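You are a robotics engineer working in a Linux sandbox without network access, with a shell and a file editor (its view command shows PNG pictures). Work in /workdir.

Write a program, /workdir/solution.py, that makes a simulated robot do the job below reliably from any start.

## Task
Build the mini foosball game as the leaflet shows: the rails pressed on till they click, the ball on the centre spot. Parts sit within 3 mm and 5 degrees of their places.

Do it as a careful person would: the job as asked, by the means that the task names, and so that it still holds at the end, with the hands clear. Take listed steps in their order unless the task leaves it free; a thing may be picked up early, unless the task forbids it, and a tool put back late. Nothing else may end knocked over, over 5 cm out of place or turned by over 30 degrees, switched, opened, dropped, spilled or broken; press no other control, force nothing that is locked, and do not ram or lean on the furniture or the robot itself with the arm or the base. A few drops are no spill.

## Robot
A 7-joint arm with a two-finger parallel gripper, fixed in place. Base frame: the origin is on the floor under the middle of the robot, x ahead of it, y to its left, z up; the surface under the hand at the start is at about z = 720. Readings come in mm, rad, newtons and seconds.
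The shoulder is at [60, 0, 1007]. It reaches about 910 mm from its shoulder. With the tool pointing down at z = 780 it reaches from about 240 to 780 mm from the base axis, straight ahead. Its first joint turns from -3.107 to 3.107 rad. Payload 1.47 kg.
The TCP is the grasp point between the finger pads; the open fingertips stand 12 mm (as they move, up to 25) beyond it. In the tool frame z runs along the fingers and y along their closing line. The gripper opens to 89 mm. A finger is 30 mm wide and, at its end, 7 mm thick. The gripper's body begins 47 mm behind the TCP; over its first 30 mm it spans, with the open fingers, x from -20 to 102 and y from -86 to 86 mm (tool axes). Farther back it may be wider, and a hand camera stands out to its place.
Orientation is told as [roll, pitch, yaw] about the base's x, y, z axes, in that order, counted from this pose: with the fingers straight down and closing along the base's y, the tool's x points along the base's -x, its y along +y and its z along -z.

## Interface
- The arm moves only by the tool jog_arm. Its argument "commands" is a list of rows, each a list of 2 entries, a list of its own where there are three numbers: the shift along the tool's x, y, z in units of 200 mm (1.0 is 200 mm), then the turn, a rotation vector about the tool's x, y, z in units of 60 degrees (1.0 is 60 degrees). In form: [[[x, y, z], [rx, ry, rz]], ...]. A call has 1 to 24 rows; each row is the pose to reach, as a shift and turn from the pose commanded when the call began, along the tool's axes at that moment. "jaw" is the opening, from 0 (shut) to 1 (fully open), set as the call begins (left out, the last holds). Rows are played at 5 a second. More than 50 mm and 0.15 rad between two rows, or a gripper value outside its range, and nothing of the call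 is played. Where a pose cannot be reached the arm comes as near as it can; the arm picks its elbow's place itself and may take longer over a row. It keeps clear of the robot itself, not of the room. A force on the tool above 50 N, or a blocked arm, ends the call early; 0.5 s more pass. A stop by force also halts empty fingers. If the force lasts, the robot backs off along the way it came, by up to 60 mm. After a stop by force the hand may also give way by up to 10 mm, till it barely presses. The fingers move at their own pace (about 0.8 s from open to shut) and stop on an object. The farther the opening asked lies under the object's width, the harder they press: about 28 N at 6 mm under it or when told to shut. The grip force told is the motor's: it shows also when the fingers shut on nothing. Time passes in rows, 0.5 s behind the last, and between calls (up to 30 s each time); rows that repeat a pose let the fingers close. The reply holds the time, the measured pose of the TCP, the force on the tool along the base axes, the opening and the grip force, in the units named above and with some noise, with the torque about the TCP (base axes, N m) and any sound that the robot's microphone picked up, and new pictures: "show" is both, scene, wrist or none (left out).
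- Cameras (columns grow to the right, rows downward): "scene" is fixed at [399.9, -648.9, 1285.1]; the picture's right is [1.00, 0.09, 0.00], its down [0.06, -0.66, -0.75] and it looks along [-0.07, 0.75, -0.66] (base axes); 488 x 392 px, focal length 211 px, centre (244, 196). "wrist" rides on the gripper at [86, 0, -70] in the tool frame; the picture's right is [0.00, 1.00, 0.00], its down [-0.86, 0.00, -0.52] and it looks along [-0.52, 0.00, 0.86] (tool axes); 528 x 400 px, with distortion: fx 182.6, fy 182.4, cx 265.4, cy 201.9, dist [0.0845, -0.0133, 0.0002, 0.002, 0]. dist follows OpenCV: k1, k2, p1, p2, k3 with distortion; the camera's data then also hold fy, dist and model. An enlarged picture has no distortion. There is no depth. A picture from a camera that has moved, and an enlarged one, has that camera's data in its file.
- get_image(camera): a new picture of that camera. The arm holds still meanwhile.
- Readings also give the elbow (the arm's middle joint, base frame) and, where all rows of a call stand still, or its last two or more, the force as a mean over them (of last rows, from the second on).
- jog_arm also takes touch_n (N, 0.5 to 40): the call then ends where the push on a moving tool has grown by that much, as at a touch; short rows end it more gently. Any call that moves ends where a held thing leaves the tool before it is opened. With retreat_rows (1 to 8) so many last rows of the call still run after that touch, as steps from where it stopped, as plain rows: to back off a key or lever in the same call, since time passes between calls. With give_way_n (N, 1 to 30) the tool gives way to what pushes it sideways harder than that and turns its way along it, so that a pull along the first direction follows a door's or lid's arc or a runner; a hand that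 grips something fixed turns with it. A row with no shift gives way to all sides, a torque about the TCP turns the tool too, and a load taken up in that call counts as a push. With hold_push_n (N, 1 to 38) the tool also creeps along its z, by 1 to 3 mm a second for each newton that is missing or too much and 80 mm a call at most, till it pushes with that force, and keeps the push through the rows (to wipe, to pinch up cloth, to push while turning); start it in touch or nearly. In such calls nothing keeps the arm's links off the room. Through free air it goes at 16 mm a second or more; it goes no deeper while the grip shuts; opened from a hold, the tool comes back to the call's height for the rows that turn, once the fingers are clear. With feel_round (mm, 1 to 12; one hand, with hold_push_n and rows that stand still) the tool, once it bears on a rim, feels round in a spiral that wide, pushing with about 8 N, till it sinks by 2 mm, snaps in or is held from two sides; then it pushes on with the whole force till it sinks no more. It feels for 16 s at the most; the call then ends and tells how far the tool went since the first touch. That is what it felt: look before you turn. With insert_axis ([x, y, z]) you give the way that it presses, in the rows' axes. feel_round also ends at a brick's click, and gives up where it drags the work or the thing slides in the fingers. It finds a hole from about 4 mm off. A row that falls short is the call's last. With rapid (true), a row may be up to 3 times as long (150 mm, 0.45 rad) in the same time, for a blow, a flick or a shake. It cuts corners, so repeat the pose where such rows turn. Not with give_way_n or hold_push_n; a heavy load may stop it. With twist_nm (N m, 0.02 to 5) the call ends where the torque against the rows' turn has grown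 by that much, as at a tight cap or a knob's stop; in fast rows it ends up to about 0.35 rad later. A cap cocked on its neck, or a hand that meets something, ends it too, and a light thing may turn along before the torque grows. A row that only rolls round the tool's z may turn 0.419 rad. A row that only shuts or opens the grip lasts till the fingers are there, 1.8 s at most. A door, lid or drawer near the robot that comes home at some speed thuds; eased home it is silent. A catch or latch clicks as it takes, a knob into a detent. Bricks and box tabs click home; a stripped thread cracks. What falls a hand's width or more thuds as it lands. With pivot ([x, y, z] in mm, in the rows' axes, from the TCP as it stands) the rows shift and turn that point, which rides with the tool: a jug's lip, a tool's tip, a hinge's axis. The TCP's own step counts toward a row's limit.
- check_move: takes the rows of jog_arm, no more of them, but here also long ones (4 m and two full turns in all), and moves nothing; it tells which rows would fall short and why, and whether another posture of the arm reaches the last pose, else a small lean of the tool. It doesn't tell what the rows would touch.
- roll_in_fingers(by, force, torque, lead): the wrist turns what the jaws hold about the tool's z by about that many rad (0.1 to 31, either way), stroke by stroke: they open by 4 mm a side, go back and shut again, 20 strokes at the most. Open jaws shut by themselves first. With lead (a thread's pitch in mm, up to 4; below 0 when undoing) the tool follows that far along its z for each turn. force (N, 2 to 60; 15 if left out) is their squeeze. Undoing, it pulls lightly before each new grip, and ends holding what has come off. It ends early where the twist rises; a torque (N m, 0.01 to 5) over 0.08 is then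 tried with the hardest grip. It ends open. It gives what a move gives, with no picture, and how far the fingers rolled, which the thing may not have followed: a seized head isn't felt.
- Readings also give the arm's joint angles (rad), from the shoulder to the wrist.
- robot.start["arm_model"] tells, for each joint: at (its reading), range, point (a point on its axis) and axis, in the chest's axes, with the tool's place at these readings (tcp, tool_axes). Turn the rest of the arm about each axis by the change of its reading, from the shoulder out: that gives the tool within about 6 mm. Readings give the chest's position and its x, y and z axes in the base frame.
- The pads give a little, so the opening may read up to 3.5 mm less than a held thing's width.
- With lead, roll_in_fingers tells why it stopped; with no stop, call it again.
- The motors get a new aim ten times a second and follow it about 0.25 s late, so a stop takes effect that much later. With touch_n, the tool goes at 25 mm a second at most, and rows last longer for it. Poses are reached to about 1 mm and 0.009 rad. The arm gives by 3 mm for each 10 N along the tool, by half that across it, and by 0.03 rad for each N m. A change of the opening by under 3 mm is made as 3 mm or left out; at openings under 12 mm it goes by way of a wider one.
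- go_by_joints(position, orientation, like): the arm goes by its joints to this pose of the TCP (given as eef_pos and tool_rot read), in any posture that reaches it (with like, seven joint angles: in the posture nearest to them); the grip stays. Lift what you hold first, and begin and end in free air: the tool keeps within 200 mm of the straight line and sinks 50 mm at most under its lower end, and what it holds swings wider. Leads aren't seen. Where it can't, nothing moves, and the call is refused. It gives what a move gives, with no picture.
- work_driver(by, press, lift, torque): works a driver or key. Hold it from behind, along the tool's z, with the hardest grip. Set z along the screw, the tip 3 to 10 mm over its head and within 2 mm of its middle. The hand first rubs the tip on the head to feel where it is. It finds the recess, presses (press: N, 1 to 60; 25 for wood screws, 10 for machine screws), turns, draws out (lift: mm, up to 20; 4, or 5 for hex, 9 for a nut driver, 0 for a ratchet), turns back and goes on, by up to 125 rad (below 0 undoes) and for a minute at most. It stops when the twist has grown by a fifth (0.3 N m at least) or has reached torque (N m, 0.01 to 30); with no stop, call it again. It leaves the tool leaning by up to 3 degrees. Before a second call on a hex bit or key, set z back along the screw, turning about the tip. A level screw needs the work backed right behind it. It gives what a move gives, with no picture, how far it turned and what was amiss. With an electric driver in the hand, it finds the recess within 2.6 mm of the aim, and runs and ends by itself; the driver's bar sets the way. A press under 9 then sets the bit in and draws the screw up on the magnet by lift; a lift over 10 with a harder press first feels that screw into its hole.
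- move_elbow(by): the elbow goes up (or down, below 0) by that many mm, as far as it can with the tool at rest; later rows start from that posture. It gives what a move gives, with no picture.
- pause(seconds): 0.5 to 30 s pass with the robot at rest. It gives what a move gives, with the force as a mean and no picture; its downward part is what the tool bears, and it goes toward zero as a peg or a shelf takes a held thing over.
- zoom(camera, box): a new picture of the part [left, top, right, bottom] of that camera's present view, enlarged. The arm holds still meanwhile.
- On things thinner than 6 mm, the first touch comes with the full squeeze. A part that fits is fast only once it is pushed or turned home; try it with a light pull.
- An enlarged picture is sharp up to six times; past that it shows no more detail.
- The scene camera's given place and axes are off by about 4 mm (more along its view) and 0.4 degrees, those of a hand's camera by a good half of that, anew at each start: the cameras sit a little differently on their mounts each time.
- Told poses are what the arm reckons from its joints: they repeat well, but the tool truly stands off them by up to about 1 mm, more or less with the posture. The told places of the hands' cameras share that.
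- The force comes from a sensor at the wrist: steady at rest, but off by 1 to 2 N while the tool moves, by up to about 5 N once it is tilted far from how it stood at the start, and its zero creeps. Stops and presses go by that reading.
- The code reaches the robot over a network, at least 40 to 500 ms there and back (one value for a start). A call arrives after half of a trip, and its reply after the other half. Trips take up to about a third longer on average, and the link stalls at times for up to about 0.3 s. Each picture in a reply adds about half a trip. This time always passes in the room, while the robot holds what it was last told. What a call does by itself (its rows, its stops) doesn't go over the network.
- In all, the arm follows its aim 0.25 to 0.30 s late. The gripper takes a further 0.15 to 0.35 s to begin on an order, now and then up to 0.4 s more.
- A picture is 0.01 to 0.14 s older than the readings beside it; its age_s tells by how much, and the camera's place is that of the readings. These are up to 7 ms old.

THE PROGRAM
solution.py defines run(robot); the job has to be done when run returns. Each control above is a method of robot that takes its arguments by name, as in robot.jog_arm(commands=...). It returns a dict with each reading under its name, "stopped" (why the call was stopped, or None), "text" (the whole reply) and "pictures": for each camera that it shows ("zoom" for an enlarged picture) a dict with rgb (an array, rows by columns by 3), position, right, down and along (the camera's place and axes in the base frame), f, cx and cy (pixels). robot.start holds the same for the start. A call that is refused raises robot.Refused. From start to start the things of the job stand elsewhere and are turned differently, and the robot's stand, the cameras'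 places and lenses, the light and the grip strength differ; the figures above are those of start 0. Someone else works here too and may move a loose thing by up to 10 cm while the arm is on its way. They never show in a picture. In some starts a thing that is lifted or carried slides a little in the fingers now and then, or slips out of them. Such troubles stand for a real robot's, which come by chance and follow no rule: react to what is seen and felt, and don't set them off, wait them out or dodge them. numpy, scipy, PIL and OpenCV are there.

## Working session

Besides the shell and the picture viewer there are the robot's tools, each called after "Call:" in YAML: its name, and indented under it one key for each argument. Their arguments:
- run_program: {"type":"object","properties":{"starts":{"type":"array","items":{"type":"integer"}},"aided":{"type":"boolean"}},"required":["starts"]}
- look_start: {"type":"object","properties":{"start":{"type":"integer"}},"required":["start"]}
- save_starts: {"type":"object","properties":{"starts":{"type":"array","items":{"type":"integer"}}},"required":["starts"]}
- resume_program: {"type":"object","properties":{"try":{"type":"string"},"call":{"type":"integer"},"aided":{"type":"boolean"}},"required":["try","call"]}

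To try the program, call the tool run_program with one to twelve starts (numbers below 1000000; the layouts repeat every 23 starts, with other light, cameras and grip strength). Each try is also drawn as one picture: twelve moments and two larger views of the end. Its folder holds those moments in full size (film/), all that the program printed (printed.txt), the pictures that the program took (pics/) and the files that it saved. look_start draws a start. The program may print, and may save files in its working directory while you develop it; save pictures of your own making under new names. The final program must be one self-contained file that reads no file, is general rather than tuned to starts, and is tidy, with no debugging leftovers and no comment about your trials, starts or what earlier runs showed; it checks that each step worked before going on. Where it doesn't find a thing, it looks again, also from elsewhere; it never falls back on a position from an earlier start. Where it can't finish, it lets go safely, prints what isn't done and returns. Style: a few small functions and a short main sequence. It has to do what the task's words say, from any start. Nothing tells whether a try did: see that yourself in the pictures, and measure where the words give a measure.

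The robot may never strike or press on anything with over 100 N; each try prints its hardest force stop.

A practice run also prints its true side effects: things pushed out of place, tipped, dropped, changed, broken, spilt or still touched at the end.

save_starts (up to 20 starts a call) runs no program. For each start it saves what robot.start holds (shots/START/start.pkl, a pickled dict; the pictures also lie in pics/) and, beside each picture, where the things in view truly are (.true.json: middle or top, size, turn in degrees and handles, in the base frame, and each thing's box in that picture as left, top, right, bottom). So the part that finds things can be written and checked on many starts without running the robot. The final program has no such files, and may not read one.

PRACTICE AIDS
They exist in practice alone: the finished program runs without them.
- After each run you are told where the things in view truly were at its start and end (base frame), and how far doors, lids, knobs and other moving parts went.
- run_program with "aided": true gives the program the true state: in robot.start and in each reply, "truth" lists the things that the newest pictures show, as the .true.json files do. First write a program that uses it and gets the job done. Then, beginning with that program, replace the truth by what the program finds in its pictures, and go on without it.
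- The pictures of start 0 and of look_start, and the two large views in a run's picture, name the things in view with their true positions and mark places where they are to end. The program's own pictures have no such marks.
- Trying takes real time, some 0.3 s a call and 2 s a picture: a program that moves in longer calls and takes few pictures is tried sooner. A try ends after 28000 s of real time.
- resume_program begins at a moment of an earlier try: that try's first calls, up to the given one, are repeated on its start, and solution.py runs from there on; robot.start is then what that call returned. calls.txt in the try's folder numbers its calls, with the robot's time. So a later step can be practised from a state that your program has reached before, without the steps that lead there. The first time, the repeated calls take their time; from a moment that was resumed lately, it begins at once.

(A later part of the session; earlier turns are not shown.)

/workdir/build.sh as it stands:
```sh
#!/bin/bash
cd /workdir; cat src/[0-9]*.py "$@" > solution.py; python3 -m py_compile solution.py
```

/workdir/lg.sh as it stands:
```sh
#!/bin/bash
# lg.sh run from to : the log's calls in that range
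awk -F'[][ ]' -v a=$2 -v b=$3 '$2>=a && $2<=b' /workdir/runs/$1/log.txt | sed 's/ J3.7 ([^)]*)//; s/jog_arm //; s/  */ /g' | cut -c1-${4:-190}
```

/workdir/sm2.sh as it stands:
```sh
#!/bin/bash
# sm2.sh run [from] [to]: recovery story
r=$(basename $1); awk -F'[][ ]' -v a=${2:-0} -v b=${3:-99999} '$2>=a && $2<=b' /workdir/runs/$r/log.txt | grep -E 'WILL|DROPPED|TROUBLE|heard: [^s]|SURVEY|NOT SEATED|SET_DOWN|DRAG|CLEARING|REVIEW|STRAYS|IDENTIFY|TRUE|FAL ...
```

```bash
cd /workdir; for s in 160 161 162 164 167 169; do echo "== $s"; W=130 ./sm2.sh 034_start$s | grep -v 'FALLEN\|TRUE\|thud' | head -40; grep -A1 'PLAN' runs/034_start$s/log.txt | grep -B1 ' \. ' | grep PLAN | grep -v 'grip (-*[0-9.]* 0.0 7[5-9]\.' | cut -c1-170; done
```

```text
== 160
[48 95] SURVEY missing []
[55 142] WILL DROP [3, 10, 12]
[136 290] DROPPED
[161 360] IDENTIFY corner post 3 (513.2 349.2 744.4)(0 0 1.00)
[187 403] END cpu 90 views 66
== 161
[52 104] SURVEY missing []
[60 158] WILL DROP []
[116 255] DROPPED
[146 334] IDENTIFY corner post 3 (299.8 -45.2 720.3)(0 0 1.00)
[181 404] DROPPED
[207 480] IDENTIFY corner post 3 (697.6 13.6 732.0)(0 -1.00 0)
[207 480] CLEARING corner post (0 0 0)
[223 545] SET_DOWN corner post done
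[232 567] IDENTIFY corner post 1 (546.6 196.9 755.8)(0 -1.00 0)
[245 613] SET_DOWN corner post done
[253 634] IDENTIFY corner post 1 (551.0 155.0 744.0)(0 0 1.00)
[279 678] END cpu 122 views 81
[232 567] PLAN corner post 6 (546.6 196.9 755.8) up (1.00 -0.00 -0.00) grip (19.3 0.0 63.7) 36 lean 31 59 spin -1.71 -1.79 to (0 -0 24) (0 0 1)
== 162
[49 95] SURVEY missing []
[56 142] WILL DROP [0, 6]
[58 145] DROPPED
[83 217] IDENTIFY corner post 2 (355.1 312.7 720.7)(0 0 1.00)
[116 283] DROPPED
[163 419] IDENTIFY corner post 3 (215.0 570.6 800.7)(0.25 -0.44 -0.86)
[163 419] CLEARING corner post (0 0 0)
[166 443] short
[166 443] TROUBLE in grasp the arm did not get there
[168 445] short
[210 577] IDENTIFY corner post 3 (207.3 569.8 806.9)(0.27 -0.34 -0.90)
[215 596] TROUBLE in grasp it is not in the fingers
[244 678] IDENTIFY corner post 3 (267.7 583.4 728.2)(-0.68 0 0.73)
[244 678] CLEARING corner post (0 0 0)
[249 708] TROUBLE in grasp the hand met something
[299 862] IDENTIFY corner post 3 (213.8 572.0 792.5)(-0.64 -0.02 -0.77)
[299 862] CLEARING corner post (0 0 0)
[311 920] SET_DOWN corner post done
[321 949] IDENTIFY corner post 1 (435.4 561.1 756.5)(1.00 0 0)
[334 998] SET_DOWN corner post done
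[344 1022] IDENTIFY corner post 1 (471.4 533.8 744.5)(0 0 1.00)
[376 1093] DROPPED
[391 1122] REVIEW side wall (562 296 724) (567 290 724) (0 0 1.0)
[403 1172] IDENTIFY corner post 3 (568.8 340.0 733.0)(1.00 -0.01 0)
[416 1224] SET_DOWN corner post done
[425 1247] IDENTIFY corner post 1 (502.2 505.8 756.2)(0 -1.00 0)
[436 1287] SET_DOWN corner post done
[447 1316] IDENTIFY corner post 1 (469.7 533.7 744.5)(0 0 1.00)
[479 1378] DROPPED
[505 1457] IDENTIFY corner post 3 (410.5 192.3 720.7)(0 0 1.00)
[533 1522] END cpu 300 views 146
[107 260] PLAN corner post 2 (176.4 497.4 720.0) up (0.00 0.00 1.00) grip (-5.3 0.0 80.8) 36 lean 21 21 spin -1.28 -0.24 to (-147 87 8) (0 0 1)
[210 577] PLAN corner post 116 (207.3 569.8 806.9) up (0.27 -0.34 -0.90) grip (19.3 0.0 2.3) 36 lean 46 31 spin 1.18 -1.57 to (42 0 36) (1 0 0)
[321 949] PLAN corner post 8 (435.4 561.1 756.5) up (1.00 -0.00 0.00) grip (19.3 0.0 63.7) 36 lean 31 59 spin -1.58 -0.87 to (-0 -0 24) (0 0 1)
[344 1022] PLAN corner post 2 (471.4 533.8 744.5) up (0.00 -0.00 1.00) grip (5.3 0.0 80.8) 36 lean 21 21 spin -0.86 -0.24 to (-147 87 8) (0 0 1)
[403 1172] PLAN corner post none
[425 1247] PLAN corner post 6 (502.2 505.8 756.2) up (1.00 0.00 0.00) grip (19.3 0.0 63.7) 36 lean 31 59 spin 1.48 0.75 to (-0 0 24) (0 0 1)
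[469 1352] PLAN corner post 3 (410.4 192.6 720.0) up (0.00 0.00 1.00) grip (5.3 0.0 80.8) 36 lean 21 21 spin -2.29 0.14 to (147 87 8) (0 0 1)
[505 1457] PLAN corner post 3 (410.5 192.3 720.7) up (-0.00 0.00 1.00) grip (-5.3 0.0 80.8) 36 lean 21 21 spin -2.29 0.14 to (147 87 8) (0 0 1)
== 164
[51 111] SURVEY missing []
[59 167] WILL DROP [3, 6, 10, 13, 16]
[140 338] DROPPED
[191 492] IDENTIFY corner post 3
[191 492] IDENTIFY corner post 0
[227 564] SURVEY missing ['corner post']
[256 690] IDENTIFY corner post 3
[287 758] SURVEY missing ['corner post']
[320 898] IDENTIFY corner post 3
[324 908] END cpu 273 views 111
== 167
[52 102] SURVEY missing []
[59 149] WILL DROP [8, 14]
[60 151] (330.6 95.7 908.2) stopped in row 6: the held thing left the tool; the commanded pose is now the measured one
[60 151] TROUBLE in insert it slipped out of the fingers
[78 184] REVIEW red goal wall (340 17 720) (345 15 720) (0 0 1.0)
[90 238] IDENTIFY corner post 3 (362.9 83.3 733.2)(1.00 0 0)
[90 238] CLEARING corner post (0 -25 0)
[98 273] DRAG corner post done
[107 296] IDENTIFY corner post 1 (337.9 82.7 732.4)(1.00 0 0)
[121 345] SET_DOWN corner post done
[129 363] IDENTIFY corner post 1 (555.5 155.2 756.4)(1.00 0 0)
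[142 408] SET_DOWN corner post done
[150 428] IDENTIFY corner post 1 (555.7 113.3 744.5)(0 0 1.00)
[182 502] DROPPED
[207 578] IDENTIFY corner post 3 (445.7 339.9 732.7)(1.00 0 0)
[218 619] SET_DOWN corner post done
[227 641] IDENTIFY corner post 1 (555.4 71.5 756.8)(0.01 -1.00 0)
[238 677] SET_DOWN corner post done
[248 706] IDENTIFY corner post 1 (555.1 115.3 744.8)(0 0 1.00)
[279 765] DROPPED
[304 846] IDENTIFY corner post 3 (289.5 185.8 733.4)(1.00 0 0)
[341 939] IDENTIFY corner post 1 (289.5 185.9 732.8)(1.00 0 0)
[348 968] DROPPED
[374 1045] IDENTIFY corner post 3 (264.7 184.9 732.3)(1.00 -0.01 0)
[385 1087] SET_DOWN corner post done
[397 1118] IDENTIFY corner post 1 (556.2 112.9 744.8)(0 0 1.00)
[425 1168] END cpu 224 views 115
[107 296] PLAN corner post 115 (337.9 82.7 732.4) up (1.00 0.00 -0.00) grip (17.3 0.0 12.7) 36 lean 10 10 spin -0.34 -1.85 to (-42 0 36) (1 0 0)
[129 363] PLAN corner post 6 (555.5 155.2 756.4) up (1.00 0.00 0.00) grip (19.3 0.0 63.7) 36 lean 31 59 spin -1.74 -1.84 to (-0 0 24) (0 0 1)
[207 578] PLAN corner post none
[227 641] PLAN corner post 6 (555.4 71.5 756.8) up (1.00 0.01 -0.00) grip (19.3 0.0 63.7) 36 lean 31 59 spin 1.3 1.38 to (0 0 24) (0 0 1)
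[341 939] PLAN corner post 101 (289.5 185.9 732.8) up (1.00 0.00 -0.00) grip (17.3 0.0 53.3) 36 lean 10 10 spin 0.55 1.36 to (-42 0 36) (1 0 0)
[374 1045] PLAN corner post 10 (264.7 184.9 732.3) up (1.00 -0.01 -0.00) grip (19.0 0.0 65.8) 36 lean 41 49 spin 1.42 1.31 to (-0 0 24) (0 0 1)
== 169
[48 114] SURVEY missing []
[55 165] WILL DROP [8, 13]
[106 261] DROPPED
[138 357] IDENTIFY corner post 3 (313.0 173.5 720.0)(0 0 1.00)
[171 433] DROPPED
[196 511] IDENTIFY corner post 3 (286.9 331.0 732.1)(0 1.00 0)
[208 559] SET_DOWN corner post done
[217 587] IDENTIFY corner post 1 (539.5 59.6 755.8)(1.00 0 0)
[228 628] SET_DOWN corner post done
[238 660] IDENTIFY corner post 1 (538.6 102.2 743.8)(0 0 1.00)
[266 716] END cpu 118 views 81
[196 511] PLAN corner post 108 (286.9 331.0 732.1) up (1.00 -0.00 0.00) grip (14.9 0.0 56.0) 36 lean 0 0 spin 0.1 1.35 to (42 0 36) (1 0 0)
[217 587] PLAN corner post 6 (539.5 59.6 755.8) up (1.00 0.00 0.00) grip (19.3 0.0 63.7) 36 lean 31 59 spin 1.33 1.42 to (0 0 24) (0 0 1)
```

```bash
cd /workdir && grep -H -B1 'GRASP' runs/034_start*/log.txt | grep -E ' w 8[0-9]' | cut -c1-200; ./lg.sh 034_start161 207 224 200 | grep -v 'fit \|measure\|TRUE' | tail -22; ./lg.sh 034_start164 136 142 200; grep 'TRUE\|FALLEN' runs/034_start164/log.txt | cut -c1-220
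```

```text
runs/034_start161/log.txt-[215 519]   . jog_arm 3 {'jaw': 0.84} (691.8 55.0 750.9) (0.1 -20.6 6.9) F (-0.1 0.3 1.4) T (-0.06 0.01 0.00) w 84.1 J3/7 (-0.19 2.77) 
runs/034_start162/log.txt-[409 1204]   . jog_arm 3 {'jaw': 0.84} (597.9 370.5 752.2) (0.2 20.2 135.0) F (-0.5 -0.6 0.2) T (0.09 -0.11 0.02) w 84.0 J3/7 (-0.46 1.53) 
runs/034_start167/log.txt-[211 601]   . jog_arm 3 {'jaw': 0.84} (404.0 342.8 747.2) (0.1 0.0 -94.0) F (-0.1 -0.6 0.8) T (0.08 -0.01 -0.01) w 84.0 J3/7 (0.30 -0.53) 
[207 480] PLAN corner post 546 (545.4 196.7 755.6) up (-1.00 -0.00 0.00) grip (-9.8 0.0 81.0) 36 lean 49 41 spin 1.46 1.64 to (147 87 8) (0 0 1)
[207 480] PLAN corner post none
[207 480] CLEARING corner post (0 0 0)
[208 492] . 2 (671.4 83.5 927.3) (0.1 -0.2 -54.8) F (0.0 -0.3 -0.3) T (0.05 -0.01 -0.01) w 88.7 
[209 494] . go_by_joints 0 (604.9 74.5 977.1) (0.2 0.1 -54.6) F (0.0 0.0 -0.1) T (0.01 0.01 0.00) w 88.7 
[210 500] . 24 {'jaw': np.float64(1.0)} (516.4 55.4 948.8) (2.9 5.2 -142.2) F (0.0 0.1 0.5) T (0.00 0.02 0.01) w 88.7 
[211 505] . 24 {'jaw': np.float64(1.0)} (556.9 49.6 904.0) (-15.2 -3.6 84.9) F (-0.3 0.2 0.3) T (-0.04 -0.03 0.00) w 88.7 
[212 510] . 22 {'jaw': np.float64(1.0)} (675.1 53.6 878.1) (-0.4 -20.6 7.1) F (0.1 0.3 0.5) T (-0.05 0.04 -0.01) w 88.7 
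[213 514] . 4 {'touch_n': 5} (675.0 53.4 792.4) (0.1 -20.5 7.0) F (-0.1 0.2 0.6) T (-0.04 0.02 0.00) w 88.7 
[214 517] . 10 {'touch_n': 5} (691.9 54.9 750.7) (0.1 -20.6 6.9) F (-0.2 0.4 0.6) T (-0.06 0.00 -0.01) w 88.7 
[215 519] . 3 {'jaw': 0.84} (691.8 55.0 750.9) (0.1 -20.6 6.9) F (-0.1 0.3 1.4) T (-0.06 0.01 0.00) w 84.1 
[215 519] GRASP corner post done
[216 525] . 24 (543.0 75.6 878.4) (-5.6 -6.1 63.5) F (0.1 0.2 -0.2) T (-0.04 0.02 0.00) w 84.1 
[217 530] . 24 (527.8 136.2 875.5) (4.5 -16.0 167.7) F (-0.1 0.1 -1.2) T (-0.03 0.03 0.01) w 84.1 
[218 532] . 8 (552.2 154.9 873.0) (0.1 -20.8 -173.0) F (-0.2 0.4 -1.2) T (-0.07 0.02 0.03) w 84.1 
[219 536] . 8 {'touch_n': 5} (551.7 155.1 793.7) (0.1 -20.3 -173.0) F (0.2 0.6 -0.8) T (-0.09 0.05 0.04) w 84.1 
[220 539] . 14 {'touch_n': 3} (552.4 155.3 775.1) (0.1 -20.5 -173.0) F (0.4 0.3 -0.5) T (-0.04 0.13 0.03) w 84.1 stopped in row 12: TOUCH
[221 541] . 3 {'jaw': 1} (552.4 155.3 775.1) (0.1 -20.5 -173.0) F (0.3 0.5 -0.8) T (-0.08 0.08 0.04) w 88.7 
[222 543] . 6 (564.1 156.9 807.5) (0.1 -20.5 -173.0) F (-0.1 0.5 -1.0) T (-0.08 0.05 0.04) w 88.7 
[223 545] . 3 (564.1 157.0 878.8) (0.1 -20.5 -173.0) F (-0.2 0.5 -1.1) T (-0.08 0.04 0.03) w 88.7 
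[223 545] SET_DOWN corner post done
[224 550] . 24 {'jaw': 1} (516.0 118.6 884.9) (3.4 0.0 94.5) F (-0.3 0.1 -0.2) T (-0.01 -0.04 0.01) w 88.7 
[136 329] fit corner post 1 (0.09 -0.10 0.00)(0.00 0.00 -0.14) 0.8
[136 329] measure corner post 0.35 (304.3 40.3 720.0) (0.00 0.00 1.00)
[137 333] . 12 {'touch_n': 5} (304.3 40.8 796.6) (0.0 0.1 -63.0) F (0.2 -0.3 0.0) T (0.04 0.01 0.01) w 36.3 
[138 335] . 3 {'jaw': 0.17} (304.0 40.7 796.2) (0.0 0.1 -63.0) F (0.0 0.0 0.0) T (0.01 0.01 0.01) w 24.0 
[138 335] GRASP corner post done
[139 337] . 3 (304.4 40.8 841.1) (0.0 0.1 -63.0) F (0.5 -0.5 -0.5) T (0.08 0.07 0.00) w 24.0 
[140 338] . 5 {'jaw': 0.52} (317.5 39.6 918.4) (0.0 0.1 -64.0) F (0.2 -0.1 -0.4) T (0.02 0.04 0.00) w 46.5 heard: thud, thud
[140 338] DROPPED
[140 338] TROUBLE in insert dropped by the harness
[141 340] . 3 {'jaw': 0.52} (317.3 39.6 918.3) (0.1 0.0 -64.0) F (0.1 0.1 -0.3) T (-0.01 0.02 0.00) w 46.5 
[142 342] . 6 (317.8 40.4 954.0) (0.1 0.0 -64.0) F (-0.2 -0.2 -0.2) T (0.03 -0.03 -0.01) w 46.5 
[159 377] FALLEN corner post 0.08(453 -83 748)(-0.4 -0.1 0.9) 0.08(453 -96 847)(-0.1 -0.2 -1.0) 0.08(532 -102 736)(0.7 -0.7 -0.0) 0.07(514 -106 733)(0.7 -0.7 0.2) 0.06(541 -102 735)(-0.7 -0.7 0.0)
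[191 492]   TRUE (439 -56 770)y92t0 (604 244 770)y91t0 (224 33 58)y-55t90 (430 238 770)y-178t0
[191 492]   TRUE (439 -56 770)y92t0 (604 244 770)y91t0 (224 33 58)y-55t90 (430 238 770)y-178t0
[227 564] FALLEN corner post 0.14(615 -524 835)(0.8 -0.6 -0.0) 0.07(759 -545 730)(0.6 -0.8 -0.1) -0.07(787 -563 740)(0.8 0.6 0.0)
[227 564] FALLEN corner post 0.15(606 -523 842)(0.8 -0.6 -0.0) 0.13(592 -515 852)(0.5 0.8 -0.3) 0.12(604 -439 843)(-0.8 -0.6 -0.1) 0.08(526 -89 739)(0.7 0.7 -0.0) 0.07(768 -555 724)(0.6 -0.8 0.0)
[256 690]   TRUE (439 -56 770)y92t0 (604 244 770)y91t0 (224 33 58)y-55t90 (430 238 770)y-178t0
[287 758] FALLEN corner post 0.15(539 -564 793)(0.5 -0.0 -0.9) 0.04(539 -483 743)(0.2 1.0 -0.1) 0.03(545 -445 729)(0.4 0.9 0.0)
[287 758] FALLEN corner post 0.12(547 -584 735)(1.0 0.0 -0.0) 0.10(543 -576 734)(1.0 0.0 -0.0) 0.10(538 -567 800)(0.4 -0.0 -0.9) 0.09(530 -538 790)(-0.0 -0.9 -0.5) 0.06(547 -525 726)(0.4 0.9 -0.0)
[320 898]   TRUE (439 -56 770)y92t0 (604 244 770)y91t0 (224 33 58)y-55t90 (430 238 770)y-178t0
```

View /workdir/runs/034_start164/film.png

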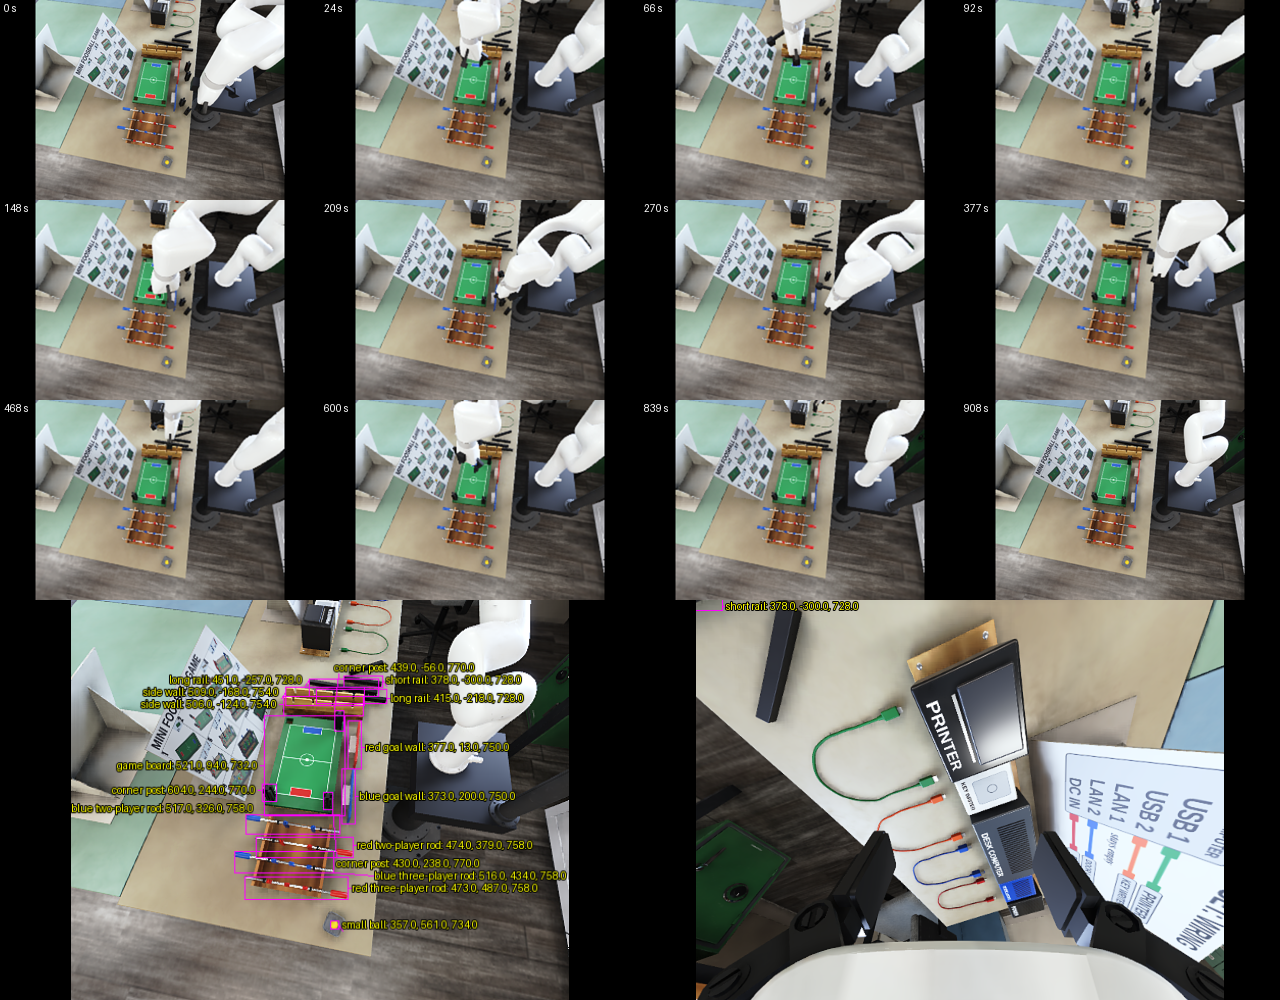

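```bash
cd /workdir && ./build.sh && rm -rf src_035 && cp -r src src_035 && awk 'length>120{print FILENAME": "FNR" "length}' solution.py; grep -nE 'open\(|pickle|truth|print\(|LOG|debug|trial|run [0-9]|start [0-9]|layout' solution.py; grep -n '#' solution.py; python3 - <<'E'
import ast,re,collections
s=open('/workdir/solution.py').read(); t=ast.parse(s)
names=collections.Counter(re.findall(r'[A-Za-z_]\w*',s))
defs=[n.name for n in ast.walk(t) if isinstance(n,(ast.FunctionDef,ast.ClassDef))]+[x.id for n in ast.walk(t) if isinstance(n,(ast.Assign,)) for tt in n.targets for x in ast.walk(tt) if isinstance(x,ast.Name)]+[a.asname or a.name for n in ast.walk(t) if isinstance(n,(ast.Import,ast.ImportFrom)) for a in n.names]
print('used once:',sorted({d for d in defs if names[d]<2}))
print('longest functions:',sorted(((n.end_lineno-n.lineno+1,n.name) for n in ast.walk(t) if isinstance(n,ast.FunctionDef)),reverse=True)[:5])
E
wc -l solution.py; diff -r src_032 src; md5sum solution.py
```

```text
1483:        print(f"Stopped: {trouble}. Not done: {', '.join(shape.name for shape, _ in STEPS[done:])}.")
28:# ---------------------------------------------------------------- geometry
117:# ---------------------------------------------------------------- the parts
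355:# ---------------------------------------------------------------- the arm
524:# ---------------------------------------------------------------- pictures
662:# ---------------------------------------------------------------- measuring by edges
746:# ---------------------------------------------------------------- finding by colour
901:# ---------------------------------------------------------------- where things are
1099:# ---------------------------------------------------------------- choosing a grip
1209:# ---------------------------------------------------------------- taking and placing
1386:# ---------------------------------------------------------------- the job
used once: ['run']
longest functions: [(26, 'advance'), (25, 'build'), (23, 'edges_near'), (23, 'draw_board'), (23, 'clearing')]
1486 solution.py
diff -r src_032/20_shapes.py src/20_shapes.py
151a152,153
>     spares = [Hold((-10, 0, 56), 24, (0, PI / 2, 0)), Hold((-10, 0, 10), 24, (0, PI / 2, 0), dislike=10),
>               Hold((0, 0, 42), 84, SIDES[0], dislike=18)]
154c156
<                  least=0.16, holds=[Hold((0, 0, 52), 24)], entry=16, spares=[Hold((-10, 0, 56), 24, (0, PI / 2, 0))],
---
>                  least=0.16, holds=[Hold((0, 0, 52), 24)], entry=16, spares=spares,
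diff -r src_032/30_arm.py src/30_arm.py
167c167
<         self.follow([self.pose] * 3, jaw=opening / FULL_OPENING)
---
>         self.follow([self.pose] * 3, jaw=min(opening / FULL_OPENING, 1))
diff -r src_032/70_hand.py src/70_hand.py
15c15,16
<             yield Grip(tool, hold.width, hold.width + slack, hold.dislike + 0.7 * rank + 10 * lean ** 2 + 12 - slack)
---
>             dislike = hold.dislike + 0.7 * rank + 10 * lean ** 2 + 12 - slack
>             yield Grip(tool, hold.width, min(hold.width + slack, FULL_OPENING), dislike)
89c90,91
<     near = near[(distance(near, shape.boxes) > 2) & (distance(near, shape.boxes) < 125)]
---
>     near = near[(distance(near, shape.boxes) > 2) & (distance(near, shape.boxes) < 165)]
>     nearest_edge = min(-215, (inv(world.bench()) @ pose @ shape.middle)[1, 3])
100c102
<         brink = max(0, -215 - y, abs(x) - 500, farthest - REACH - 25) * shift.any()
---
>         brink = max(0, nearest_edge - y, abs(x) - 500, farthest - REACH - 25) * shift.any()
106c108
<                 for axis, k, length in product(axes, range(8), (0, 25, 50, 85, 120))), key=cost)
---
>                 for axis, k, length in product(axes, range(8), (0, 25, 50, 85, 120, 160))), key=cost)
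0d496367795a75c3a9cbc75fa4d82249  solution.py
```

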